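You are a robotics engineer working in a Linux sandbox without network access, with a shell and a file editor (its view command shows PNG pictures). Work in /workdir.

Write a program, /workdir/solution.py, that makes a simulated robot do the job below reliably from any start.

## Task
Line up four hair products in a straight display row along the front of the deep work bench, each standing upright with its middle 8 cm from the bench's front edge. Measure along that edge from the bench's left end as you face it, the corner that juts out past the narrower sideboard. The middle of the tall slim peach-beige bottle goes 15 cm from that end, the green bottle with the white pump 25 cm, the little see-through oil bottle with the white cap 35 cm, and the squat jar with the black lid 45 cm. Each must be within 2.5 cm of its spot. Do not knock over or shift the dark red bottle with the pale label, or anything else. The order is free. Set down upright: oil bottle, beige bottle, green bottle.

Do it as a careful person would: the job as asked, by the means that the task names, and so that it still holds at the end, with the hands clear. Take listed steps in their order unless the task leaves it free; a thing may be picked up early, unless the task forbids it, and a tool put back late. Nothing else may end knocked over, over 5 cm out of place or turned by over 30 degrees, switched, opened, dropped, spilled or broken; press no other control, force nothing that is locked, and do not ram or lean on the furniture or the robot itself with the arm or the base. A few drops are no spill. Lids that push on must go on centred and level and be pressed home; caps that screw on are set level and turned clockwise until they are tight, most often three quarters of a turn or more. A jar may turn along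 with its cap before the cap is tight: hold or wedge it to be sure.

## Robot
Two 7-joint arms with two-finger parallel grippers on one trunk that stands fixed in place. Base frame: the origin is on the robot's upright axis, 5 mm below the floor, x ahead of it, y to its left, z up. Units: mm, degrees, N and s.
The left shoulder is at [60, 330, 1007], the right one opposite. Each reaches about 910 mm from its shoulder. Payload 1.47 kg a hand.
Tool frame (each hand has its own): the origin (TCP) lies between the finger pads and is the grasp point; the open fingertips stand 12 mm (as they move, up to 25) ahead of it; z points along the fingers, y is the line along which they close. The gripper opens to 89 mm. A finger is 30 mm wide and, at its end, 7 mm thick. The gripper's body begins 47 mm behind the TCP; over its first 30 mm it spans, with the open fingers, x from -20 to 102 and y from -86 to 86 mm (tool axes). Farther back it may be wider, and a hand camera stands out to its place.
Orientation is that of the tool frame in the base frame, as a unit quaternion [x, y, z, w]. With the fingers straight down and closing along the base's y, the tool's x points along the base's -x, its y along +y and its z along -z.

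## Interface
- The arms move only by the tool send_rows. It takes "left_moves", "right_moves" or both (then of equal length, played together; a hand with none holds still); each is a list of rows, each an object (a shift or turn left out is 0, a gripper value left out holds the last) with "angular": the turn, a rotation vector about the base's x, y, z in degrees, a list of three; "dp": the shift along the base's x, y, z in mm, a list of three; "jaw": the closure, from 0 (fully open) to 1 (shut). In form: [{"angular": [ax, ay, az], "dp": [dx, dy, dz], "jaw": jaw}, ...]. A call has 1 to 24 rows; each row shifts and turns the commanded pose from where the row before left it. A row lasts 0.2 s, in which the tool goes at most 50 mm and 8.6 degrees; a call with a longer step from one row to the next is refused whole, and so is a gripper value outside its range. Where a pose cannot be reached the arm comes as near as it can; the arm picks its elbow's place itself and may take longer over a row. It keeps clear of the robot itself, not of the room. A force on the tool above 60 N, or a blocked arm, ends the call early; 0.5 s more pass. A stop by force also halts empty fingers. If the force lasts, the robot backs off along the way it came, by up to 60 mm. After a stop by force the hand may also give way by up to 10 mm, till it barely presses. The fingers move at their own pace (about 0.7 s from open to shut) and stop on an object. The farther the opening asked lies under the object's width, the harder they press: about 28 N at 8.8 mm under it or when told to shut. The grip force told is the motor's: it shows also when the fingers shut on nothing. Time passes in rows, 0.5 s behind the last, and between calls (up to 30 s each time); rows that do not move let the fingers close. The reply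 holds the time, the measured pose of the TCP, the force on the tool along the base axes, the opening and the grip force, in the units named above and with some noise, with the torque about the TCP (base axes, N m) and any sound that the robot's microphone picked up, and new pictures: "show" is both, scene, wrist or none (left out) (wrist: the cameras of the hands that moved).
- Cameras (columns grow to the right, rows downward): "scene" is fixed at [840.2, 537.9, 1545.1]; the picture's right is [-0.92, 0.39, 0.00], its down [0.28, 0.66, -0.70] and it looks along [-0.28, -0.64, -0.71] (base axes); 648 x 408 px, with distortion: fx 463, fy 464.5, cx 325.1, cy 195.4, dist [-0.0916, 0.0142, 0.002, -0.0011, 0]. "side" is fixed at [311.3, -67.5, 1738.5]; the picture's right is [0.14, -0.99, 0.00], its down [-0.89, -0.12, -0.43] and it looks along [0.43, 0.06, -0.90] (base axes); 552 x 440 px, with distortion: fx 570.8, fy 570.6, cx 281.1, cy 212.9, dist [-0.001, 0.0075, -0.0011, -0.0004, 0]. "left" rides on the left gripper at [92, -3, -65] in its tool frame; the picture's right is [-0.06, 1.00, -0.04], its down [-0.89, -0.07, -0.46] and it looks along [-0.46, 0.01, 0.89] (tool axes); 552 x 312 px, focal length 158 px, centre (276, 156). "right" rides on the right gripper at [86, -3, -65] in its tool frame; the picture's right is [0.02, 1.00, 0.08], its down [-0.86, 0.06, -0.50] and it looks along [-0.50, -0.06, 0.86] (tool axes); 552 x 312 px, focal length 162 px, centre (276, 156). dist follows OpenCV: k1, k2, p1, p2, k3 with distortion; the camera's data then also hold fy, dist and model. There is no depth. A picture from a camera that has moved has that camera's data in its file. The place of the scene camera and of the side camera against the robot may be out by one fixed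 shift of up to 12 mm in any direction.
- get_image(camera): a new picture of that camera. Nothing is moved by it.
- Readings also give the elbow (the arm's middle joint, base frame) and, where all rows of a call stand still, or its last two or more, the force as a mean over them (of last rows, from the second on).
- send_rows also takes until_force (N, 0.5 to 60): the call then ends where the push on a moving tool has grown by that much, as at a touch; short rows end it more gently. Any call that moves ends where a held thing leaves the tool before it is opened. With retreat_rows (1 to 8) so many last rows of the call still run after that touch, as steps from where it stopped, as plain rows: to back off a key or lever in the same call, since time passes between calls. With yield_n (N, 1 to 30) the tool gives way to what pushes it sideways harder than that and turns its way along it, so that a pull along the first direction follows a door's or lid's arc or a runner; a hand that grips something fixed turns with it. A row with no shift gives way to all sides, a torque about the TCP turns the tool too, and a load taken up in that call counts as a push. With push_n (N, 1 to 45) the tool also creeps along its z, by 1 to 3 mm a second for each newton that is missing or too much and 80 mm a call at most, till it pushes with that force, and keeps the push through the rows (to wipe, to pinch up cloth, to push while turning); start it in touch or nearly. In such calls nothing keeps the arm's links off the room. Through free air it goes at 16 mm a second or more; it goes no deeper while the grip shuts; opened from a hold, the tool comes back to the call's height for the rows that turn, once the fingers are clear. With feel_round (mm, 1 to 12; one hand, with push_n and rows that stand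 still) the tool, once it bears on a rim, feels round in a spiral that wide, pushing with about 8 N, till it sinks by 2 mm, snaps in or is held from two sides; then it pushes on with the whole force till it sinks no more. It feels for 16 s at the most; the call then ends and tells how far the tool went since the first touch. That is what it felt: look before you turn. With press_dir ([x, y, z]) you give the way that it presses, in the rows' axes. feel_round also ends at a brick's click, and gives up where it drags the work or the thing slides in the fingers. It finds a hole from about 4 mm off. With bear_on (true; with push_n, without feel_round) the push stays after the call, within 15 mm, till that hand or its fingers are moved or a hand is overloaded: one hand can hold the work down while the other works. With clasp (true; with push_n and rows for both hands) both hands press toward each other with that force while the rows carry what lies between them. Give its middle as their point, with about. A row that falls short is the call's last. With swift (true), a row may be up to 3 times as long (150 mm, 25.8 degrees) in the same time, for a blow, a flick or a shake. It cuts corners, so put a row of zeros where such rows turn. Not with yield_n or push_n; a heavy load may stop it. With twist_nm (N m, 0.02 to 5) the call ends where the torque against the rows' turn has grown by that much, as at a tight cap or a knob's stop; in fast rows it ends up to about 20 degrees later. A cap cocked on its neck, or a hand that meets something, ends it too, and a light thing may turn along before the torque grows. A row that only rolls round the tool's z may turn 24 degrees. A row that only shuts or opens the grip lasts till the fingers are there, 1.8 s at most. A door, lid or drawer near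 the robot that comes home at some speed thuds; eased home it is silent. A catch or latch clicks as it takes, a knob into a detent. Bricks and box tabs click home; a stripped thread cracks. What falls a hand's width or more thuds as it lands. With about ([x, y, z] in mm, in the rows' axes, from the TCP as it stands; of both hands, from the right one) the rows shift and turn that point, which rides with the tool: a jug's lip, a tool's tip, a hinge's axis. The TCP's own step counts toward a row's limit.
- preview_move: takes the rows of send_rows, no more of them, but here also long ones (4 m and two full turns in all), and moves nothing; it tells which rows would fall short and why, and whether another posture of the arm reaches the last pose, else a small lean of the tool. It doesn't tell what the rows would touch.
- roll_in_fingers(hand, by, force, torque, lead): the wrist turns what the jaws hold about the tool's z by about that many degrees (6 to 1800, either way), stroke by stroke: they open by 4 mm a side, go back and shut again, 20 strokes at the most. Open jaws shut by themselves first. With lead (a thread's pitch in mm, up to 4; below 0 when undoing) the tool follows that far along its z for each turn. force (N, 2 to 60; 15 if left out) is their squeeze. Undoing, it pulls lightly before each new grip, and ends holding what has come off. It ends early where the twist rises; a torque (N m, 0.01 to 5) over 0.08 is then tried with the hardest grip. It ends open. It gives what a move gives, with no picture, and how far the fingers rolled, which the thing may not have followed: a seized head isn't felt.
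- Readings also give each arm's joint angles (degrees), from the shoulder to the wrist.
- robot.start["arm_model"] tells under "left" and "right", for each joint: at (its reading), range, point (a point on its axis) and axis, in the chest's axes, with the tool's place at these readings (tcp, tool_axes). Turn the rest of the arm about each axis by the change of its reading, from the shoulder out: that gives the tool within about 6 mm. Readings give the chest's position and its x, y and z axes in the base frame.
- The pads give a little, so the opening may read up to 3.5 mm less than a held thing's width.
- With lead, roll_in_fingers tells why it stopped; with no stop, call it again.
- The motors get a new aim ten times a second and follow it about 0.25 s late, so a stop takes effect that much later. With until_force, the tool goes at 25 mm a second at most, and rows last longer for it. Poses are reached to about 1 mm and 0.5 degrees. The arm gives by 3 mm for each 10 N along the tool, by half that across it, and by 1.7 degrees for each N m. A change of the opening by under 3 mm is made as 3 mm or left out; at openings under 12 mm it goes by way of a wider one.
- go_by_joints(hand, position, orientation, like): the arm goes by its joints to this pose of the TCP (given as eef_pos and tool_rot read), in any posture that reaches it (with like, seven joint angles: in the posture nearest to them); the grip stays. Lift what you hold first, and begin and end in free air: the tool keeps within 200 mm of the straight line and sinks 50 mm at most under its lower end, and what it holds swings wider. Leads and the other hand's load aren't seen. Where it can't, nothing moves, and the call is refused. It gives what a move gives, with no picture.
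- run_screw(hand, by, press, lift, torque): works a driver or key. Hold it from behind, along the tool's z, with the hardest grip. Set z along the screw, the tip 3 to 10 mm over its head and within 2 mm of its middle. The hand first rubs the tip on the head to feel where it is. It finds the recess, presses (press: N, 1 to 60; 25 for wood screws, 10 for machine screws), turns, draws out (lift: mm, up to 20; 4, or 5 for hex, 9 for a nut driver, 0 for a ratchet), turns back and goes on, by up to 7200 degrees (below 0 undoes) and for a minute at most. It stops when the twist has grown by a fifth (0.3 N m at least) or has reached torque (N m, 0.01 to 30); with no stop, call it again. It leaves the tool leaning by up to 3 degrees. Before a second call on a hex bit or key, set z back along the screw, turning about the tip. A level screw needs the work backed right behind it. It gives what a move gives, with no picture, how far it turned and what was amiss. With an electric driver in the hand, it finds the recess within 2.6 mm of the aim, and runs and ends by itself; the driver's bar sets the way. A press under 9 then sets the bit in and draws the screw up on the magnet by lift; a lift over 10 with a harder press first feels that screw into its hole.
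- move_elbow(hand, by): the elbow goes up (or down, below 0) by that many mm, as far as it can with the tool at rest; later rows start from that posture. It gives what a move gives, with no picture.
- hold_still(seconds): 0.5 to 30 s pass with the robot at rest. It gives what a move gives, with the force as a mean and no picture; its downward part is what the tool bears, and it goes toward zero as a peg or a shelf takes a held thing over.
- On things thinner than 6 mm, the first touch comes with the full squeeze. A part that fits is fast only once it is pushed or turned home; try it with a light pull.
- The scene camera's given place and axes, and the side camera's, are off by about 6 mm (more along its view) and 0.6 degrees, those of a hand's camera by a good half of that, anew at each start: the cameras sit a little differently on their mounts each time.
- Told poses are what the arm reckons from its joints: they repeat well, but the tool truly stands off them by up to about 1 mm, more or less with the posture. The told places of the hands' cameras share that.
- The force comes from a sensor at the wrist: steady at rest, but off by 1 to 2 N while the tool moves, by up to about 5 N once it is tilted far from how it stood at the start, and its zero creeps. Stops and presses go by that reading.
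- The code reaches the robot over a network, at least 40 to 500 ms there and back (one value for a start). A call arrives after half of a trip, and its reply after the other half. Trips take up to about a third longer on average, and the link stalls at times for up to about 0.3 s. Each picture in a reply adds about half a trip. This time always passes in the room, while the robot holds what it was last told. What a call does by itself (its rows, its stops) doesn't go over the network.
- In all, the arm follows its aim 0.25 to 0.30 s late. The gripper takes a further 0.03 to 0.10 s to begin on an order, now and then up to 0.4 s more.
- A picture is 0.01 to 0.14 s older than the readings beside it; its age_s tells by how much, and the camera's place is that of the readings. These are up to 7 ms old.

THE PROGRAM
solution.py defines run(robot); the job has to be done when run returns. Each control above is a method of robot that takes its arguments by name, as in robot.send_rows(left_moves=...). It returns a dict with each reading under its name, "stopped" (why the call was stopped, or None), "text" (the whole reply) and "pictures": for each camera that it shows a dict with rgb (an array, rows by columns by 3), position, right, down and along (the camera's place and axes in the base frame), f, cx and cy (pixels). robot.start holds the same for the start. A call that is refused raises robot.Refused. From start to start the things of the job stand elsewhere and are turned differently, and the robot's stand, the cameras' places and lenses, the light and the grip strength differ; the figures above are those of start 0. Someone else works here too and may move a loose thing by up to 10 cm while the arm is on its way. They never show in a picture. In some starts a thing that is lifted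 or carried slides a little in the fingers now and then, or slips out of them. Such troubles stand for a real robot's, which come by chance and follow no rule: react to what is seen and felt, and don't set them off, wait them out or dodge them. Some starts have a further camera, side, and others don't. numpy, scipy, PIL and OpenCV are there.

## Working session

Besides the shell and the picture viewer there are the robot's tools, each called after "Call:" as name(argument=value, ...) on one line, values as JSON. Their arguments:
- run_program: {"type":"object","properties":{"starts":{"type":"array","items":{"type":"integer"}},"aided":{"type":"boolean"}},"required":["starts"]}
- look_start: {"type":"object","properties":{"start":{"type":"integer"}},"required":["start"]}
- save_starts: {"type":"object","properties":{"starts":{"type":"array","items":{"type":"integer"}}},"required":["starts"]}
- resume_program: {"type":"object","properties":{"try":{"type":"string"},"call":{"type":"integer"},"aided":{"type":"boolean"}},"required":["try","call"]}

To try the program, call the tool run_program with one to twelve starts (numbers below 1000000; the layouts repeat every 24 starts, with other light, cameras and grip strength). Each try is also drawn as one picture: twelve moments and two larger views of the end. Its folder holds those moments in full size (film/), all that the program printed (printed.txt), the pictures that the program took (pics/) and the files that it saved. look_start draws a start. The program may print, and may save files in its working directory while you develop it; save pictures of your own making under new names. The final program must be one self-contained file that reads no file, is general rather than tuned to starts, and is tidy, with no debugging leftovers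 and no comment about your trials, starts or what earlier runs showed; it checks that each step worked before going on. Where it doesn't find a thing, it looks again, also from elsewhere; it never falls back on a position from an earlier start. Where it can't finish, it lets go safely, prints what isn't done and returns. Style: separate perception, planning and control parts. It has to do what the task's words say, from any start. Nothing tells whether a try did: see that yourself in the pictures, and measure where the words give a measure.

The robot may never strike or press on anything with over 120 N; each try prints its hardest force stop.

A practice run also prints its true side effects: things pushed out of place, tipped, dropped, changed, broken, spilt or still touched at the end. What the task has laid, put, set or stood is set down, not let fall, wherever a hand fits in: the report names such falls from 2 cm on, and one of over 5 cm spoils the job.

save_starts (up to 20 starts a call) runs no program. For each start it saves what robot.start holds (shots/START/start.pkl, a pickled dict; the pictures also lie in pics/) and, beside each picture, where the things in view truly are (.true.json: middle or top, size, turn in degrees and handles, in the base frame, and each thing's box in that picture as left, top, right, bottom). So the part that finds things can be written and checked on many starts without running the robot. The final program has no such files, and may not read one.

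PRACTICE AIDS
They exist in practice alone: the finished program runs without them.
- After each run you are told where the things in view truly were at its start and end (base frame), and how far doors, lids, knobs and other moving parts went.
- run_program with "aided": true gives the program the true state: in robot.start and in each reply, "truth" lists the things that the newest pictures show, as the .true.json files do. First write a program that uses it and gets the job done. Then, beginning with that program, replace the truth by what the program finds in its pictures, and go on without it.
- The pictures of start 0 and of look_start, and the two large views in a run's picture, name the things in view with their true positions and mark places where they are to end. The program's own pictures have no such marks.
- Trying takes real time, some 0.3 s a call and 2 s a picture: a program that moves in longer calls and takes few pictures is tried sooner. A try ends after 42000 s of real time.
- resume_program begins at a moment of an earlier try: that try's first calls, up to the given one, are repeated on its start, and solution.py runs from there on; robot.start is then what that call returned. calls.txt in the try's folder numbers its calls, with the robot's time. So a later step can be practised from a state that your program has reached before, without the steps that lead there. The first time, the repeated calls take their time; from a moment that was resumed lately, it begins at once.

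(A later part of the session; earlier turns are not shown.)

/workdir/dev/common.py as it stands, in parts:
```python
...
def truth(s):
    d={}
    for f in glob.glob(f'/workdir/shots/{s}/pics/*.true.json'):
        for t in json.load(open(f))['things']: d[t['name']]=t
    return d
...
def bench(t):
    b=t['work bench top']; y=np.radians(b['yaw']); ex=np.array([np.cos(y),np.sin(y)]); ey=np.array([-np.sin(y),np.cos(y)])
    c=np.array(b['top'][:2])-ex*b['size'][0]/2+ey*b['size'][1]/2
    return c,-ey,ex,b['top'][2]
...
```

View /workdir/dev/g.png

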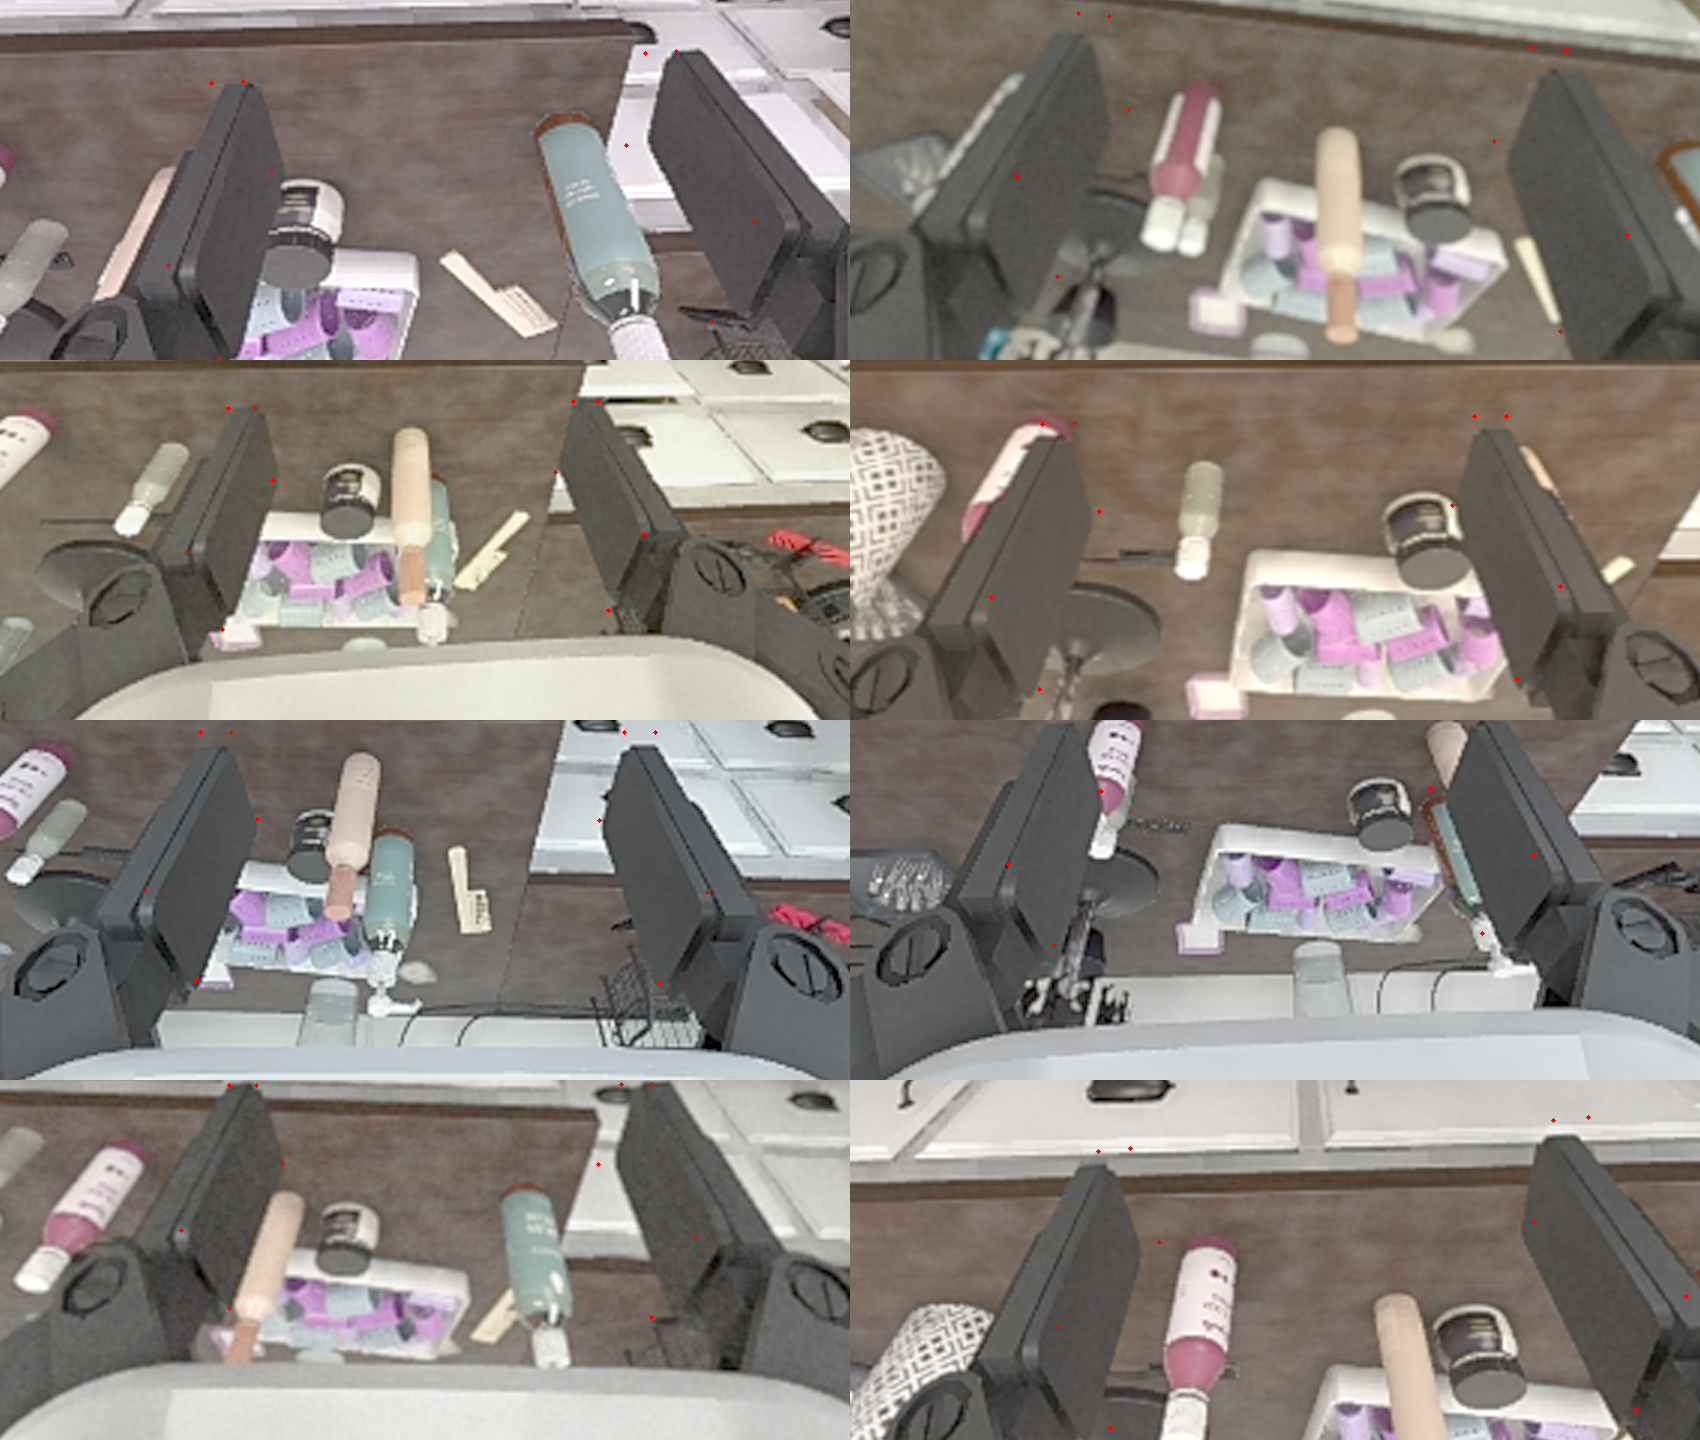

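```bash
mkdir -p /workdir/dev/parts; cd /workdir/dev/parts
cat > p0_model.py <<'E'
"""Line up four hair products along the front edge of the work bench.

Model:      what the products, the bench and the hands are like.
Perception: finds the bench and the things on it by fitting their outlines and colours to pictures.
Planning:   chooses the order, the hand, the grip and a low route between the other things.
Control:    turns poses into rows for the arms.
Job:        look, plan, move one thing, check; again until the row stands.

Lengths are in mm and angles in degrees, in the base frame. A pose is [x, y, z, heading, pitch]:
the TCP, the way the fingers point seen from above, and how far they point below the horizontal.
The fingers always close along a level line, with the hand's camera on top.
"""
import itertools
from dataclasses import dataclass, field, replace
from functools import cache, cached_property
from typing import NamedTuple

import cv2
import numpy as np
from scipy import ndimage, optimize, sparse
from scipy.sparse.csgraph import dijkstra
from scipy.spatial.transform import Rotation

# ======================================================================================= model

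UP = np.array([0.0, 0.0, 1.0])
SHOULDERS = {"left": np.array([60.0, 330.0, 1007.0]), "right": np.array([60.0, -330.0, 1007.0])}
REST = {"left": np.array([400.0, 330.0, 1270.0, -25.0, 42.0]),
        "right": np.array([400.0, -330.0, 1270.0, -10.0, 48.0])}
FULL_GAP = 88.8
CAMERA_MOUNT = np.array([88.0, 0.0, -67.0])
ROW_DEPTH = 80.0


class Trouble(Exception):
    """A step did not work out."""


class Grip(NamedTuple):
    pitch: float
    height: float  # of the TCP over the thing's foot
    ahead: float   # how far the thing's axis stands in front of the TCP


@dataclass(frozen=True)
class Kind:
    """A round thing. Its profile lists (height, radius, colours up to the next height)."""
    name: str
    profile: tuple
    bulk: tuple          # (bottom, top, radius) of cylinders that enclose it
    spot: float = None   # its place in the row, from the bench's left end
    grips: tuple = ()
    steepest: float = 90.0  # the steepest way for the fingers to come and go

    @property
    def radius(self):
        return max(radius for _, radius, _ in self.profile)

    @property
    def height(self):
        return self.profile[-1][0]


BEIGE = Kind("beige bottle",
             ((0, 21.5, "peach"), (128, 21.5, "peach"), (143, 10, "peach copper"),
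              (148, 12.5, "copper peach"), (184, 12.5, "copper peach")),
             ((0, 138, 21.5), (138, 184, 12.5)), 150.0,
             (Grip(20, 104, 3), Grip(30, 106, 4), Grip(40, 108, 6), Grip(50, 112, 9)))
GREEN = Kind("green bottle",
             ((0, 29.5, "amber black"), (14, 29.5, "teal amber"), (137, 29.5, ""),
              (160, 15, "white"), (182, 15, ""), (186, 7, ""), (196, 11, "white"), (208, 11, "white")),
             ((0, 150, 29.5), (150, 186, 17), (186, 210, 42)), 250.0,
             (Grip(10, 116, 3), Grip(20, 122, 4), Grip(30, 126, 5)), 30.0)
OIL = Kind("oil bottle",
           ((0, 18, "glass"), (56, 18, "glass"), (75, 10, ""), (81, 12, "white"), (100, 12, "white")),
           ((0, 70, 18), (70, 100, 12)), 350.0,
           (Grip(30, 46, 3), Grip(40, 48, 5), Grip(50, 55, 6), Grip(62, 61, 3), Grip(75, 61, 0),
            Grip(88, 61, 0)))
JAR = Kind("jar",
           ((0, 38, "black white"), (42, 38, ""), (48, 34, ""), (49, 35, "black"), (64, 35, "black slate")),
           ((0, 64, 38),), 450.0,
           (Grip(35, 38, 5), Grip(45, 38, 4), Grip(58, 37, 3), Grip(72, 36, 1), Grip(88, 36, 0)))
RED = Kind("dark red bottle",
           ((0, 24, "crimson"), (15, 24, "crimson white"), (96, 24, "crimson"), (121, 12, ""),
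            (129, 14, "white"), (152, 14, "white")),
           ((0, 115, 24), (115, 152, 14)))
TIN = Kind("patterned tin", ((0, 56, "white slate"), (141, 56, "white slate")), ((0, 148, 59),))
HEAD = Kind("practice head", ((0, 92, "black"), (10, 92, "black")),
            ((0, 25, 95), (25, 150, 20), (145, 450, 105)))
PRODUCTS = (BEIGE, GREEN, OIL, JAR)


def level(heading):
    """Level unit vectors that point along these headings."""
    angle = np.radians(heading)
    return np.stack([np.cos(angle), np.sin(angle), np.zeros_like(angle)], -1)


def heading_of(vector):
    return np.degrees(np.arctan2(vector[..., 1], vector[..., 0]))


def wrapped(angle):
    return (angle + 180.0) % 360.0 - 180.0


def length(vectors):
    return np.sqrt(np.einsum("...i,...i", vectors, vectors))


def unit(vectors):
    return vectors / np.maximum(length(vectors), 1e-9)[..., None]


def combinations(*values):
    """All combinations of these values, one in each row."""
    return np.stack(np.meshgrid(*values, indexing="ij"), -1).reshape(-1, len(values))


@dataclass(frozen=True, eq=False)
class Bench:
    corner: np.ndarray  # the left end of the top's front edge
    heading: float      # the way one looks when facing the bench

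    @cached_property
    def axes(self):
        """Rows: along the front edge to the right, inward, up."""
        return np.array([level(self.heading - 90.0), level(self.heading), UP])

    def to_base(self, points):
        return self.corner + np.asarray(points, float) @ self.axes

    def from_base(self, points):
        return (points - self.corner) @ self.axes.T

    def spot(self, kind):
        return self.to_base([kind.spot, ROW_DEPTH, 0.0])


@dataclass(frozen=True, eq=False)
class Thing:
    kind: Kind
    foot: np.ndarray  # the middle of its bottom
    scale: float = 1.0
    axis: np.ndarray = field(default_factory=UP.copy)

    @property
    def width(self):
        return 2.0 * self.kind.radius * self.scale

    def distance(self, points):
        """How far these points are from the thing; below 0 inside it."""
        offset = points - self.foot.astype(points.dtype)
        along = offset @ self.axis.astype(points.dtype)
        across = np.sqrt(np.maximum(np.einsum("...i,...i", offset, offset) - along ** 2, 0.0))
        nearest = np.inf
        for bottom, top, radius in (self.scale * np.array(self.kind.bulk)).tolist():
            side, end = across - radius, np.maximum(bottom - along, along - top)
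            outside = np.sqrt(np.maximum(side, 0.0) ** 2 + np.maximum(end, 0.0) ** 2)
            nearest = np.minimum(nearest, outside + np.minimum(np.maximum(side, end), 0.0))
        return nearest


def tool_axes(poses):
    """The tool's x, y and z in the base frame, as rows."""
    forward, pitch = level(poses[..., 3]), np.radians(poses[..., 4:5])
    x = np.sin(pitch) * forward + np.cos(pitch) * UP
    z = np.cos(pitch) * forward - np.sin(pitch) * UP
    return np.stack([x, np.cross(z, x), z], -2)


def rod(start, end, radius):
    """Balls (x, y, z, radius) strung from start to end."""
    count = int(np.ceil(length(np.subtract(end, start)) / (1.3 * radius))) + 1
    return np.c_[np.linspace(start, end, count), np.full(count, radius)]


def hand_shape(gap):
    """Balls in the tool frame that cover the fingers, the gripper, its camera and the wrist."""
    tip, pad = np.interp(gap, [0, 36, 58, 76, 89], [25, 24, 21, 17, 12]), gap / 2.0
    rods = [rod((0, 0, -72), (0, 0, -100), 28), rod((0, 0, -135), (0, 0, -240), 44),
            rod((-38, 0, -100), (-38, 0, -112), 27), rod((50, 0, -118), (85, 0, -97), 13),
            rod((96, 0, -77), (96, 0, -77), 24)]
    for side in (-1, 1):
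        rods += [rod((x, side * (pad + 5.5), tip - 6), (x, side * (pad + 6), tip - 36), 8) for x in (-9, 9)]
        rods += [rod((0, side * (pad + 7), tip - 50), (0, side * (pad + 32), tip - 75), 16),
                 rod((0, side * (pad + 24), tip - 88), (0, side * 45, -90), 14),
                 rod((0, side * 29, -73), (0, side * 18, -150), 32)]
    swing = np.radians(np.linspace(-90, 90, 7))
    rods.append(np.c_[-85 * np.cos(swing), 85 * np.sin(swing), np.full(7, -247), np.full(7, 55)])
    return np.vstack(rods)


E
cat > p2_planning.py <<'E'
# ==================================================================================== planning

TRAVEL_HEIGHT = 310.0  # of the TCP over the bench: the whole hand is above the bottles
STAND_OFF = 70.0       # the hand's last stop before a thing, and its first one after it
CARRY_LIFTS = np.array([15.0, 45.0, 90.0, 160.0, 230.0])
LEAST_ROOM = 3.0
PICK_PLAY, RELEASE_PLAY = 26.0, 16.0  # how much wider than the thing the fingers open
SPOT_SHIFTS = np.array([[0, 0, 0], [-9, 0, 0], [9, 0, 0], [0, -9, 0], [0, 9, 0]], float)


class Move(NamedTuple):
    cost: float
    thing: Thing
    hand: str
    grip: Grip
    way_in: np.ndarray   # poses: overhead, stand-off, at the thing
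    route: np.ndarray    # poses with the thing lifted
    way_out: np.ndarray  # poses: at the spot, stand-off, overhead


def gap_around(thing, play):
    return min(thing.width + play, FULL_GAP)


def ball_centres(poses, balls):
    return (poses[..., None, :3] + balls[:, :3] @ tool_axes(poses)).astype(np.float32)


def room_around(poses, balls, obstacles):
    """The least distance between the balls and the obstacles at each pose."""
    centres = ball_centres(poses, balls)
    return np.min([(obstacle.distance(centres) - balls[:, 3]).min(-1) for obstacle in obstacles], 0)


def crowding_cost(room):
    return np.where(room < LEAST_ROOM, np.inf, (np.maximum(28.0 - room, 0.0) / 9.0) ** 3)


def strain_cost(hand, poses):
    """How awkward these poses are for the arm; infinite where they are out of its reach."""
    axes = tool_axes(poses)
    wrist = poses[..., :3] - 247.0 * axes[..., 2, :] - 76.0 * axes[..., 0, :] - SHOULDERS[hand]
    stretch, bend = length(wrist), np.abs(wrapped(poses[..., 3] - heading_of(wrist)))
    cost = ((np.maximum(stretch - 570.0, 0.0) / 40.0) ** 2 + (np.maximum(240.0 - stretch, 0.0) / 50.0) ** 2
            + (bend / 50.0) ** 2)
    return np.where((stretch < 638.0) & (length(wrist[..., :2]) > 140.0) & (bend < 100.0), cost, np.inf)


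def holding_poses(feet, headings, grips, scale):
    """The poses that hold a thing of this scale standing at these feet."""
    pitch, height, ahead = np.moveaxis(np.asarray(grips, float), -1, 0)
    tcp = feet + (scale * height)[..., None] * UP - ahead[..., None] * level(headings)
    return np.concatenate([tcp, np.stack(np.broadcast_arrays(headings, pitch), -1)], -1)


def load_shape(thing, grip):
    """Balls in the tool frame that cover a thing held with this grip."""
    pose = holding_poses(np.zeros(3), np.array(0.0), grip, thing.scale)
    balls = np.vstack([rod((bottom + 8) * UP, max(top - radius / 2, bottom + 8) * UP, radius + 2)
                       for bottom, top, radius in thing.scale * np.array(thing.kind.bulk)])
    return np.c_[(balls[:, :3] - pose[:3]) @ tool_axes(pose).T, balls[:, 3]]


class Access:
    """All the ways for an open hand between travel height and a thing at one place."""

    def __init__(self, bench, thing, foot, play, shifts=SPOT_SHIFTS[:1]):
        grips = np.array(thing.kind.grips, float)
        self.grip, shift, turn, steep = combinations(
            range(len(grips)), range(len(shifts)), range(-90, 91, 10), (0, 1)).T
        hold = holding_poses(foot + shifts[shift] @ bench.axes, bench.heading + turn,
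                             grips[self.grip], thing.scale)
        slope = np.radians(np.where(steep, thing.kind.steepest, hold[:, 4]))[:, None]
        near, overhead = hold.copy(), hold.copy()
        near[:, :3] += STAND_OFF * (np.sin(slope) * UP - np.cos(slope) * level(hold[:, 3]))
        overhead[:, :2], overhead[:, 2] = near[:, :2], bench.corner[2] + TRAVEL_HEIGHT
        self.ways = np.stack([overhead, near, hold], 1)
        self.effort = {hand: strain_cost(hand, self.ways).max(1) + 0.3 * steep + length(shifts[shift]) / 4.0
                       for hand in SHOULDERS}
        passed = np.concatenate([np.linspace(hold, near, 4, axis=1),
                                 np.linspace(near, overhead, 7, axis=1)[:, 1:4]], 1)
        self._balls = hand_shape(gap_around(thing, play)).astype(np.float32)
        self._centres = ball_centres(passed, self._balls)
        self._room = {}

    def costs(self, hand, obstacles):
        for obstacle in obstacles:
            if obstacle not in self._room:
                self._room[obstacle] = (obstacle.distance(self._centres) - self._balls[:, 3]).min((1, 2))
        return self.effort[hand] + crowding_cost(np.min([self._room[each] for each in obstacles], 0))


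def cheapest_path(costs, places, start, end):
    """The cost and the cells of the best path through a lattice; costs count per 100 mm."""
    cells = np.arange(costs.size).reshape(costs.shape)
    links = []
    for step in ((1, 0, 0), (0, 1, 0), (0, 0, 1), (0, 1, 1), (0, 1, -1)):
        here = tuple(slice(max(-s, 0), n - max(s, 0)) for s, n in zip(step, costs.shape))
        there = tuple(slice(max(s, 0), n - max(-s, 0)) for s, n in zip(step, costs.shape))
        weight = (costs[here] + costs[there]) * length(places[here] - places[there]) / 200.0
        free = np.isfinite(weight)
        links.append((weight[free], cells[here][free], cells[there][free]))
    weight, first, second = map(np.concatenate, zip(*links))
    graph = sparse.csr_matrix((weight, (first, second)), (costs.size, costs.size))
    total, before = dijkstra(graph, directed=False, indices=cells[start], return_predecessors=True)
    path = [cells[end]]
    while before[path[-1]] >= 0:
        path.append(before[path[-1]])
    return total[cells[end]], path[::-1]


def plan_route(bench, hand, thing, grip, start, end, obstacles):
    """The cost and the poses of a route for a held thing: over the bench, low and clear."""
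    span = max(length(end[:3] - start[:3]), 1.0)
    steps = int(np.ceil(span / 14.0))
    beyond = 14.0 * np.arange(1, 6)
    along = np.r_[-beyond[::-1], np.linspace(0.0, span, steps + 1), span + beyond]
    across = 12.0 * np.arange(-14, 15)
    course = heading_of(end - start)
    ground = start[:3] + along[:, None, None] * level(course) + across[:, None] * level(course + 90.0)
    gone, left = length(ground - start[:3]), length(ground - end[:3])
    turned = start[3:] + (end[3:] - start[3:]) * (gone / np.maximum(gone + left, 1e-6))[..., None]
    inset = bench.from_base(ground)[..., :2].min(-1)
    brink = np.where(inset < 0.0, np.inf, (np.maximum(70.0 - inset, 0.0) / 20.0) ** 2)
    balls = np.vstack([hand_shape(thing.width), load_shape(thing, grip)]).astype(np.float32)
    poses, costs = [], []
    for lift in CARRY_LIFTS:
        poses.append(np.concatenate([ground + lift * UP, turned], -1))
        costs.append(0.2 + brink + (lift - CARRY_LIFTS[0]) / 8.0 + 0.2 * strain_cost(hand, poses[-1])
                     + crowding_cost(room_around(poses[-1], balls, obstacles)))
        cost, path = cheapest_path(np.array(costs), np.array(poses)[..., :3],
                                   (0, len(beyond), len(across) // 2), (0, len(beyond) + steps, len(across) // 2))
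        if np.isfinite(cost):
            route = np.array(poses).reshape(-1, 5)[path]
            route[1:-1] = (route[:-2] + 2.0 * route[1:-1] + route[2:]) / 4.0
            return cost, route
    return np.inf, None


class Planner:
    """Plans for one state of the bench."""

    def __init__(self, bench, things, clutter, can_do):
        self.bench, self.things, self.clutter, self.can_do = bench, things, clutter, can_do
        self.pick_access = cache(lambda thing: Access(bench, thing, thing.foot, PICK_PLAY))
        self.place_access = cache(lambda thing: Access(bench, thing, thing.foot, RELEASE_PLAY, SPOT_SHIFTS))
        self.options = cache(self._options)
        self.best_move = cache(self._best_move)

    def _options(self, thing, placed, others):
        """For each hand and grip the best ways in and out, as moves without a route; cheapest first."""
        pick, place, obstacles = self.pick_access(thing), self.place_access(placed), [*others, *self.clutter]
        options = []
        for hand in SHOULDERS:
            pick_costs, place_costs = pick.costs(hand, obstacles), place.costs(hand, obstacles)
            for number, grip in enumerate(thing.kind.grips):
                ins, outs = np.flatnonzero(pick.grip == number), np.flatnonzero(place.grip == number)
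                turn = pick.ways[ins, 0, 3][:, None] - place.ways[outs, 0, 3]
                costs = pick_costs[ins, None] + place_costs[outs] + (turn / 90.0) ** 2
                way_in, way_out = np.unravel_index(costs.argmin(), costs.shape)
                if np.isfinite(costs.min()):
                    options.append(Move(costs.min(), thing, hand, grip, pick.ways[ins[way_in]], None,
                                        place.ways[outs[way_out], ::-1]))
        return sorted(options, key=lambda move: move.cost)

    def _best_move(self, thing, placed, others, checked=False):
        best = None
        for move in self.options(thing, placed, others):
            if best and move.cost + 2.0 > best.cost:
                break
            cost, route = plan_route(self.bench, move.hand, thing, move.grip, move.way_in[-1],
                                     move.way_out[0], [*others, *self.clutter])
            move = move._replace(cost=move.cost + cost, route=route)
            if move.cost < (best.cost if best else np.inf) and (not checked or self.can_do(move)):
                best = move
        return best

    def _stages(self, order):
        """For each (thing, thing as placed) of an order, also the things that then stand around."""
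        standing = set(self.things)
        for thing, placed in order:
            standing.remove(thing)
            yield thing, placed, frozenset(standing)
            standing.add(placed)

    def _least_cost(self, order):
        options = [self.options(*stage) for stage in self._stages(order)]
        return sum(each[0].cost if each else np.inf for each in options)

    def _first_move(self, orders):
        """The first move of the best of these orders, or None if none can be carried through."""
        rated = []
        for order in sorted(orders, key=self._least_cost):
            if self._least_cost(order) + len(order) >= min((cost for cost, _ in rated), default=np.inf):
                break
            moves = list(itertools.takewhile(bool, itertools.starmap(self.best_move, self._stages(order))))
            if len(moves) == len(order):
                first = self.best_move(*next(self._stages(order)), checked=True)
                if first:
                    rated.append((first.cost + sum(move.cost for move in moves[1:]), first))
        return min(rated, key=lambda each: each[0])[1] if rated else None

    def _parking_places(self, thing):
        """A few roomy places for a thing that is in the way, off the row."""
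        feet = self.bench.to_base(combinations(np.arange(60, 680, 20), np.arange(60, 240, 20), [0]))
        taken = [other for other in self.things if other is not thing] + list(self.clutter)
        taken += [Thing(kind, self.bench.spot(kind)) for kind in PRODUCTS]
        room = np.min([other.distance(feet + 20.0 * UP) for other in taken], 0) - thing.width / 2.0
        merit = np.minimum(room, 70.0) - length(feet - thing.foot) / 20.0
        for _ in range(3):
            foot = feet[merit.argmax()]
            merit[length(feet - foot) < 90.0] = -np.inf
            yield replace(thing, foot=foot)

    def next_move(self, misplaced):
        """The next move toward the row: straight to a spot if possible, else out of the way."""
        jobs = [(thing, replace(thing, foot=self.bench.spot(thing.kind))) for thing in misplaced]
        detours = (((thing, parked), *order) for thing, placed in jobs for parked in self._parking_places(thing)
                   for order in itertools.permutations([(parked if each is thing else each, there)
                                                        for each, there in jobs]))
        return (self._first_move(itertools.permutations(jobs)) or self._first_move(detours)
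                or self._first_move([job] for job in jobs))


def viewing_pose(bench, eye):
    """The hand and the pose that bring a hand camera near this point (bench frame), looking down."""
    eye = bench.to_base(eye)
    hand = min(SHOULDERS, key=lambda each: length(eye - SHOULDERS[each]))
    outward = (eye - SHOULDERS[hand]) * [1.0, 1.0, 0.0]
    reach = np.clip(length(outward), 360.0, 840.0)
    pose = np.r_[eye + unit(outward) * reach - outward, (heading_of(outward) + bench.heading) / 2.0,
                 np.interp(reach, [400.0, 500.0, 750.0, 840.0], [55.0, 48.0, 48.0, 35.0])]
    pose[:3] -= CAMERA_MOUNT @ tool_axes(pose)
    return hand, pose


E
cat > p3_control.py <<'E'
# ===================================================================================== control

FAST, STEADY, GENTLE, CREEP = 40.0, 18.0, 5.0, 1.5  # mm in a row
MOST_ROWS = 24


def rows_through(position, turn, poses):
    """One row for each pose, from a tool at this position and turn."""
    rows = []
    for pose in poses:
        aim = Rotation.from_matrix(tool_axes(pose).T)
        rows.append({"dp": (pose[:3] - position).tolist(),
                     "angular": (aim * turn.inv()).as_rotvec(degrees=True).tolist()})
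        position, turn = pose[:3], aim
    return rows


def in_steps(start, poses, shift, swing):
    """These poses with others put between them, at most this shift and swing apart."""
    steps = []
    for pose in poses:
        count = max(length((pose - start)[:3]) / shift, length((pose - start)[3:]) / swing, 1.0)
        steps.extend(np.linspace(start, pose, int(np.ceil(count)) + 1)[1:])
        start = pose
    return steps


class Arms:
    """Moves the hands and keeps the newest readings."""

    def __init__(self, robot):
        self.robot, self.readings = robot, robot.start

    def read(self, hand, name):
        return np.array(self.readings[f"{hand}_{name}"], float)

    def tool(self, hand):
        return self.read(hand, "eef_pos"), Rotation.from_quat(self.read(hand, "tool_rot"))

    def pose(self, hand):
        position, turn = self.tool(hand)
        x, y, z = turn.as_matrix().T
        return np.r_[position, wrapped(heading_of(y) + 90.0), np.degrees(np.arctan2(-z[2], x[2]))]

    def gap(self, hand):
        return float(self.read(hand, "finger_gap"))

    def send(self, hand, rows, **guard):
        """Plays the rows; returns why they were stopped, or None."""
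        for first in range(0, len(rows), MOST_ROWS):
            self.readings = self.robot.send_rows(**{f"{hand}_moves": rows[first:first + MOST_ROWS]}, **guard)
            if self.readings["stopped"]:
                break
        return self.readings["stopped"]

    def follow(self, hand, poses, pace, **guard):
        """Goes through the poses on straight lines; returns why it was stopped, or None."""
        steps = in_steps(self.pose(hand), poses, pace, min(7.5, pace / 3.0))
        return self.send(hand, rows_through(*self.tool(hand), steps) + [{}], **guard)

    def go(self, hand, poses, pace, **guard):
        """Like follow, but the hand has to arrive."""
        stopped = self.follow(hand, poses, pace, **guard)
        miss = self.pose(hand) - poses[-1]
        if stopped or length(miss[:3]) > 5.0 or length(wrapped(miss[3:])) > 3.0:
            raise Trouble(f"the {hand} hand did not arrive ({stopped or 'out of reach'})")

    def can_follow(self, hand, poses):
        steps = in_steps(self.pose(hand), poses, 400.0, 90.0)
        reply = self.robot.preview_move(**{f"{hand}_moves": rows_through(*self.tool(hand), steps)[:MOST_ROWS]})
        return "fall short" not in reply["text"]

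    def set_gap(self, hand, gap, steps=1):
        gaps = np.linspace(self.gap(hand), gap, steps + 1)[1:]
        return self.send(hand, [{"jaw": float(np.clip(1.0 - each / FULL_GAP, 0.0, 1.0))} for each in gaps])

    def unfold(self, hand):
        """Raises a hand from its start pose, rolls its camera outward and goes to rest."""
        rise = max(REST[hand][2] - 40.0 - self.read(hand, "eef_pos")[2], 0.0)
        count = int(rise / FAST) + 1
        self.send(hand, [{"dp": [0.0, 0.0, rise / count], "jaw": 0.0}] * count)
        roll = np.mean(self.readings[f"{hand} joints allow a turn about the tool's z of"])
        self.send(hand, [{"angular": self.tool(hand)[1].apply(UP * roll / 10.0).tolist()}] * 10)
        self.go(hand, [REST[hand]], FAST)


E
cat > aided_job.py <<'E'
import pickle,time
NAMES={'leave-in milk bottle':BEIGE,'argan serum bottle':GREEN,'hair oil bottle':OIL,'pomade jar':JAR,'colour rinse bottle':RED,'patterned tin':TIN}
class Spy:
    def __init__(s,robot):
        s.r=robot; s.start=robot.start; s.Refused=robot.Refused; s.T={}; s.pics=[]; s.calls=[]; s.tag='start'; s.last=None; s.rec('start',{},robot.start)
    def rec(s,name,kw,r):
        for t in r.get('truth',[]): s.T[t['name']]=t
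        if 'left_eef_pos' in r: s.last={k:v for k,v in r.items() if k not in('pictures','truth')}
        s.calls.append((s.tag,name,r['stopped'],s.last,dict(s.T),r['text'] if name=='preview_move' else ''))
        for c,p in r['pictures'].items(): s.pics.append((s.tag,c,s.last,p,dict(s.T)))
    def __getattr__(s,n):
        def f(**kw):
            r=getattr(s.r,n)(**kw); s.rec(n,kw,r); return r
        return f
def run(robot):
    spy=Spy(robot)
    try: work(spy)
    finally: pickle.dump((spy.pics,spy.calls),open('log.pkl','wb'))
def work(robot):
    arms=Arms(robot); T=robot.T
    def pic(tag,c): robot.tag=tag; robot.get_image(camera=c)
    for h in REST: arms.unfold(h)
    for h in REST: pic('rest',h)
    b=T['work bench top']; sc=b['size'][0]/760; yaw=b['yaw']
    bench=Bench(np.array(b['top'])-level(yaw)*400*sc-level(yaw-90)*690*sc,yaw)
    def use(h):
        for o in REST:
            if o!=h and length(arms.pose(o)-REST[o])>10: arms.go(o,[REST[o]],FAST)
    for eye in ((30,60,410),(250,120,410),(470,40,410),(690,110,410)):
        h,p=viewing_pose(bench,eye); use(h); arms.go(h,[p],FAST); pic('survey',h)
    def things(): return [Thing(k,np.r_[T[n]['centre'][:2],bench.corner[2]],sc) for n,k in NAMES.items() if n in T]
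    TRAY=Kind('tray',((0,110,''),),((0,55,110),))
    clutter=[Thing(HEAD,bench.to_base([700*sc,415*sc,0]))]+[Thing(TRAY,bench.to_base([u,375,0])) for u in (290,350,410)]
    for _ in range(8):
        th=things()
        if any(T[n]['tilt']>20 for n in NAMES if n in T): print('TOPPLED'); break
        todo=[t for t in th if t.kind.spot and length(t.foot-bench.spot(t.kind))>17]
        if not todo: break
        t0=time.time(); robot.tag='plan'
        m=Planner(bench,th,clutter,lambda m: arms.can_follow(m.hand,[*m.way_in,*m.route[::4],*m.way_out])).next_move(todo)
        if not m: print('NO PLAN'); break
        h=m.hand; n=m.thing.kind.name
        print(f"{n[:5]} {h[0]} p{m.grip.pitch} {m.way_in[0,3]-yaw:.0f}>{m.way_out[0,3]-yaw:.0f} c{m.cost:.1f} l{m.route[:,2].max()-m.way_in[2,2]:.0f} {time.time()-t0:.0f}s")
        def moved(): return max(length(a.foot-b.foot) for a,b in zip(th,things()))>5
        try:
            robot.tag='go'; use(h); arms.set_gap(h,gap_around(m.thing,PICK_PLAY)); arms.go(h,m.way_in[:1],FAST); pic('over '+n,h)
            if moved(): print('moved at overhead'); continue
            arms.go(h,m.way_in[1:2],STEADY); pic('near '+n,h)
            if moved(): print('moved at near'); arms.go(h,m.way_in[:1],STEADY); continue
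            arms.go(h,m.way_in[2:],GENTLE,until_force=8); pic('at '+n,h)
            if moved(): print('moved at grip'); arms.go(h,m.way_in[1::-1],STEADY); continue
            robot.tag='close '+n; arms.set_gap(h,m.thing.width-12,4)
            robot.tag='carry '+n; stop=None
            for part in [m.route[:1]]+np.array_split(m.route[1:],3):
                stop=arms.follow(h,part,STEADY)
                if stop: print('STOP',stop); break
            pic('held '+n,h)
            way=m.way_out.copy()
            if stop:
                pic('held '+n,'scene'); way=way-way[0]+arms.pose(h); way[0,2]=m.way_out[0,2]
            robot.tag='lower '+n; s=arms.follow(h,[way[0]-[0,0,5,0,0]],CREEP,until_force=4)
            robot.tag='open '+n; arms.set_gap(h,gap_around(m.thing,RELEASE_PLAY),3)
            arms.go(h,way[1:2],10); pic('left '+n,h); arms.go(h,way[2:],FAST)
        except Trouble as e:
            print(e); p=arms.pose(h); p[2]=bench.corner[2]+TRAVEL_HEIGHT; arms.follow(h,[p],STEADY)
    use(None)
    for h in REST: pic('end',h)
E
cat p0_model.py p2_planning.py p3_control.py aided_job.py > ../../solution.py
cd ..; cat > t_plan.py <<'E'
import sys,time; sys.path.insert(0,'..')
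from common import truth
from solution import *
for s in map(int,sys.argv[1:]):
    T=truth(s); b=T['work bench top']; sc=b['size'][0]/760; yaw=b['yaw']
    bench=Bench(np.array(b['top'])-level(yaw)*400*sc-level(yaw-90)*690*sc,yaw)
    th=[Thing(k,np.r_[T[n]['centre'][:2],bench.corner[2]],sc) for n,k in NAMES.items() if n in T]
    TRAY=Kind('tray',((0,110,''),),((0,55,110),))
    clutter=[Thing(HEAD,bench.to_base([700*sc,415*sc,0]))]+[Thing(TRAY,bench.to_base([u,375,0])) for u in (290,350,410)]
    o=f'{s}: '
    for _ in range(7):
        todo=[t for t in th if t.kind.spot and length(t.foot-bench.spot(t.kind))>17]
        if not todo: break
        t0=time.time(); m=Planner(bench,th,clutter,lambda m:True).next_move(todo)
        if not m: o+='NO PLAN'; break
        f=m.way_out[0,:3]+m.grip.ahead*level(m.way_out[0,3]); f[2]=bench.corner[2]
        o+=f"{m.thing.kind.name[:3]} {m.hand[0]} p{m.grip.pitch} {m.way_in[0,3]-yaw:.0f}>{m.way_out[0,3]-yaw:.0f} c{m.cost:.1f} l{m.route[:,2].max()-m.way_in[2,2]:.0f} e{length(f-bench.spot(m.thing.kind)):.0f} {time.time()-t0:.0f}s | "
        th=[replace(t,foot=f) if t is m.thing else t for t in th]
    print(o,flush=True)
E
export OMP_NUM_THREADS=1 OPENBLAS_NUM_THREADS=1; python3 t_plan.py $(seq 0 11) > a.txt 2>&1 & python3 t_plan.py $(seq 12 23) >b.txt 2>&1; wait; cat a.txt b.txt
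```

```text
0: bei r p40 20>40 c0.6 l15 e0 2s | jar r p35 20>20 c0.5 l15 e0 1s | gre l p30 -20>0 c14.7 l15 e0 1s | NO PLAN
1: bei r p40 40>40 c0.2 l15 e0 0s | jar r p35 30>0 c1.3 l15 e0 0s | oil r p62 -30>0 c5.8 l15 e0 0s | gre r p30 50>40 c2.7 l15 e0 0s | 
2: bei r p50 40>40 c0.2 l15 e0 1s | jar l p35 0>-30 c1.3 l15 e0 0s | oil r p75 0>30 c1.9 l15 e0 0s | gre l p30 -10>0 c12.8 l15 e0 0s | 
3: bei r p40 40>40 c0.2 l15 e0 2s | jar r p35 30>20 c0.4 l15 e0 1s | gre r p30 40>40 c3.2 l15 e0 1s | NO PLAN
4: jar l p35 -10>-30 c0.6 l15 e0 1s | gre l p30 -10>-20 c0.3 l15 e0 1s | bei l p30 -10>-10 c23.0 l15 e0 1s | oil r p75 10>30 c2.0 l15 e0 0s | 
5: bei r p50 30>40 c0.3 l15 e0 2s | jar r p45 30>20 c0.4 l15 e0 1s | gre l p10 -10>0 c17.7 l15 e0 1s | NO PLAN
6: jar l p45 -20>-50 c1.0 l15 e0 1s | bei l p40 -20>-10 c0.6 l15 e0 1s | oil r p62 10>50 c2.0 l15 e0 0s | gre l p30 -10>0 c11.9 l15 e0 0s | 
7: bei l p50 -20>-10 c0.2 l15 e0 1s | jar r p45 30>20 c0.4 l15 e0 0s | oil r p62 70>50 c14.6 l15 e0 0s | gre l p30 -20>0 c10.5 l15 e0 0s | 
8: bei l p20 -80>-40 c6.2 l15 e0 1s | jar r p45 40>20 c2.9 l15 e0 0s | gre r p30 40>30 c0.8 l15 e0 0s | oil r p62 20>20 c8.0 l15 e0 0s | 
9: bei r p50 40>40 c0.3 l15 e0 1s | jar r p35 20>20 c0.5 l15 e0 0s | gre l p30 -10>0 c14.2 l15 e0 0s | oil r p62 30>20 c26.4 l15 e0 0s | 
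10: oil r p88 -20>10 c12.5 l15 e211 2s | bei r p50 30>40 c0.2 l15 e0 1s | jar l p35 0>-30 c1.5 l15 e0 0s | oil r p75 30>40 c1.5 l15 e0 0s | gre l p30 -10>0 c13.9 l15 e0 0s | 
11: bei r p50 30>40 c0.2 l15 e0 0s | oil r p88 10>20 c0.6 l15 e0 0s | jar r p72 20>20 c1.0 l15 e0 0s | gre r p30 70>60 c4.6 l15 e0 0s | 
12: gre r p10 50>30 c1.3 l15 e0 1s | bei r p20 10>0 c25.3 l15 e0 1s | jar r p88 30>40 c10.2 l15 e9 0s | oil r p62 10>20 c4.9 l15 e9 0s | 
13: bei r p50 40>50 c0.4 l15 e0 0s | oil r p88 30>30 c7.5 l15 e0 0s | jar r p72 20>30 c1.3 l15 e0 0s | gre r p30 90>60 c5.8 l15 e0 0s | 
14: bei r p30 20>30 c0.6 l15 e0 1s | jar r p35 20>-10 c2.7 l15 e0 1s | oil r p40 50>-10 c27.2 l45 e0 0s | gre l p30 -40>0 c20.3 l15 e0 0s | 
15: bei r p40 20>40 c0.9 l15 e0 0s | jar r p45 40>10 c1.5 l15 e0 0s | oil r p62 10>0 c2.5 l15 e0 0s | gre r p30 60>40 c2.4 l15 e0 0s | 
16: jar l p35 -20>-40 c0.7 l15 e0 1s | bei r p40 40>40 c1.7 l15 e0 1s | oil r p62 0>0 c1.9 l15 e0 0s | gre l p30 -60>0 c26.6 l15 e0 0s | 
17: bei l p30 -30>-10 c0.8 l15 e0 1s | jar r p35 30>20 c0.4 l15 e0 0s | oil r p62 0>50 c2.1 l15 e0 0s | gre r p30 40>40 c2.7 l15 e0 0s | 
18: jar l p45 -20>-30 c0.4 l15 e0 2s | bei l p30 -30>-10 c0.7 l15 e0 1s | gre l p30 -20>0 c13.8 l15 e0 1s | NO PLAN
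19: jar l p45 -20>-20 c0.7 l15 e0 1s | bei l p40 -30>-10 c0.6 l15 e0 1s | oil r p62 20>50 c3.0 l15 e0 0s | gre l p30 -20>0 c11.5 l15 e0 0s | 
20: bei r p20 20>40 c0.7 l15 e0 1s | jar l p35 0>-30 c1.6 l15 e0 0s | gre l p30 -30>0 c17.6 l15 e0 0s | oil r p62 0>30 c3.7 l15 e0 0s | 
21: jar l p45 -20>-30 c0.4 l15 e0 1s | bei r p40 10>40 c0.9 l15 e0 1s | oil r p62 0>50 c2.1 l15 e0 0s | gre l p30 -10>0 c14.2 l15 e0 0s | 
22: jar l p45 -10>-30 c0.7 l15 e0 1s | gre l p30 -10>-20 c0.3 l15 e0 1s | bei l p30 0>-10 c25.9 l15 e0 1s | oil r p62 -20>20 c3.2 l15 e0 0s | 
23: gre r p10 20>-30 c9.4 l15 e127 3s | bei r p50 40>50 c0.2 l15 e0 0s | jar r p72 30>0 c1.0 l15 e0 0s | oil r p75 10>40 c1.9 l15 e0 0s | gre r p30 80>50 c3.3 l15 e0 0s | 
```

```bash
cd /workdir/dev; cat > t2.py <<'E'
import sys,time; sys.path.insert(0,'..')
from common import truth
from solution import *
for s in map(int,sys.argv[1:]):
    T=truth(s); b=T['work bench top']; sc=b['size'][0]/760; yaw=b['yaw']
    bench=Bench(np.array(b['top'])-level(yaw)*400*sc-level(yaw-90)*690*sc,yaw)
    th=[Thing(k,np.r_[T[n]['centre'][:2],bench.corner[2]],sc) for n,k in NAMES.items() if n in T]
    TRAY=Kind('tray',((0,110,''),),((0,55,110),))
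    clutter=[Thing(HEAD,bench.to_base([700*sc,415*sc,0]))]+[Thing(TRAY,bench.to_base([u,375,0])) for u in (290,350,410)]
    P=Planner(bench,th,clutter,lambda m:True); t=th[2]; oth=frozenset(th)-{t}
    for m in P.options(t,replace(t,foot=bench.spot(OIL)),oth):
        c,r=plan_route(bench,m.hand,t,m.grip,m.way_in[-1],m.way_out[0],[*oth,*clutter])
        print(s,m.hand,m.grip,round(m.cost,1),m.way_in[0,3],m.way_out[0,3],c)
E
python3 t2.py 0 3 5 18
```

```text
(no output)
```

```bash
cd /workdir/dev/parts; python3 - <<'E'
s=open('p2_planning.py').read()
a=s.index("    axes = tool_axes(poses)\n    wrist ="); b=s.index("def holding_poses")
s=s[:a]+'''    pointing = tool_axes(poses)[..., 2, :]
    wrist = poses[..., :3] - 247.0 * pointing - SHOULDERS[hand]
    stretch = np.hypot((wrist * pointing).sum(-1), length(np.cross(wrist, pointing)) - 76.0)
    bend = np.abs(wrapped(poses[..., 3] - heading_of(wrist)))
    cost = ((np.maximum(stretch - 570.0, 0.0) / 40.0) ** 2 + (np.maximum(240.0 - stretch, 0.0) / 50.0) ** 2
            + (bend / 50.0) ** 2)
    return np.where((stretch < 638.0) & (length(wrist[..., :2]) > 180.0) & (bend < 100.0), cost, np.inf)


'''+s[b:]
s=s.replace('''        overhead[:, :2], overhead[:, 2] = near[:, :2], bench.corner[2] + TRAVEL_HEIGHT
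''','''        overhead[:, :2] += 1.8 * (near - hold)[:, :2]
        overhead[:, 2] = travel_height(bench, hold[:, 4])
''')
s=s.replace('''TRAVEL_HEIGHT = 310.0  # of the TCP over the bench: the whole hand is above the bottles
STAND_OFF = 70.0       #''','''STAND_OFF = 70.0  #''')
s=s.replace('''def gap_around''','''def travel_height(bench, pitch):
    """The height of the TCP at which the whole hand and wrist are above the bottles."""
    return bench.corner[2] + np.interp(pitch, [0.0, 28.0], [390.0, 275.0])


def gap_around''')
open('p2_planning.py','w').write(s)
s=open('aided_job.py').read().replace('bench.corner[2]+TRAVEL_HEIGHT','travel_height(bench,p[4])'); open('aided_job.py','w').write(s)
E
cat p0_model.py p2_planning.py p3_control.py aided_job.py > ../../solution.py; cd ..
export OMP_NUM_THREADS=1 OPENBLAS_NUM_THREADS=1; python3 t2.py 0 3 5 18; python3 t_plan.py 0 3 5 7 > a.txt 2>&1 & python3 t_plan.py 9 10 14 18 >b.txt 2>&1; wait; cat a.txt b.txt
```

```text
0 right Grip(pitch=62, height=61, ahead=3) 13.6 37.0 27.0 6.971946359156091
3 right Grip(pitch=75, height=61, ahead=0) 6.6 27.0 27.0 0.9241616445232094
3 right Grip(pitch=30, height=46, ahead=3) 9.0 77.0 27.0 31.086410984562445
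5 right Grip(pitch=50, height=55, ahead=6) 27.2 -12.0 48.0 8.275632165947492
0: bei r p40 20>40 c0.6 l15 e0 1s | jar r p35 20>20 c0.5 l15 e0 0s | oil r p62 40>50 c16.1 l15 e0 0s | gre l p30 -20>0 c14.7 l15 e0 0s | 
3: bei r p40 40>40 c0.2 l15 e0 0s | jar r p35 30>20 c0.4 l15 e0 0s | oil r p75 30>40 c8.1 l15 e0 0s | gre r p30 50>40 c3.1 l15 e0 0s | 
5: bei r p50 30>40 c0.3 l15 e0 1s | jar r p45 30>20 c0.4 l15 e0 1s | oil r p50 -10>-10 c25.6 l15 e0 0s | gre l p10 -10>0 c18.2 l15 e0 0s | 
7: bei l p50 -20>-10 c0.2 l15 e0 1s | jar r p45 30>20 c0.4 l15 e0 1s | gre l p30 -20>0 c10.5 l15 e0 0s | oil r p75 80>30 c8.8 l15 e0 0s | 
9: bei r p50 40>40 c0.3 l15 e0 1s | jar r p35 20>20 c0.5 l15 e0 1s | oil r p75 30>40 c3.8 l15 e0 0s | gre l p30 -10>0 c14.2 l15 e0 0s | 
10: bei r p50 30>40 c0.2 l15 e0 1s | jar r p35 30>20 c0.4 l15 e0 1s | oil r p88 50>40 c14.4 l15 e0 0s | gre l p30 -10>0 c13.9 l15 e0 0s | 
14: bei r p30 20>30 c0.6 l15 e0 1s | jar l p35 0>-30 c1.9 l15 e0 0s | oil r p50 60>-10 c10.5 l15 e0 0s | gre l p30 -50>0 c12.5 l15 e0 0s | 
18: jar l p45 -20>-30 c0.4 l15 e0 1s | bei l p30 -30>-10 c0.7 l15 e0 1s | gre l p30 -20>0 c13.9 l15 e0 1s | NO PLAN
```

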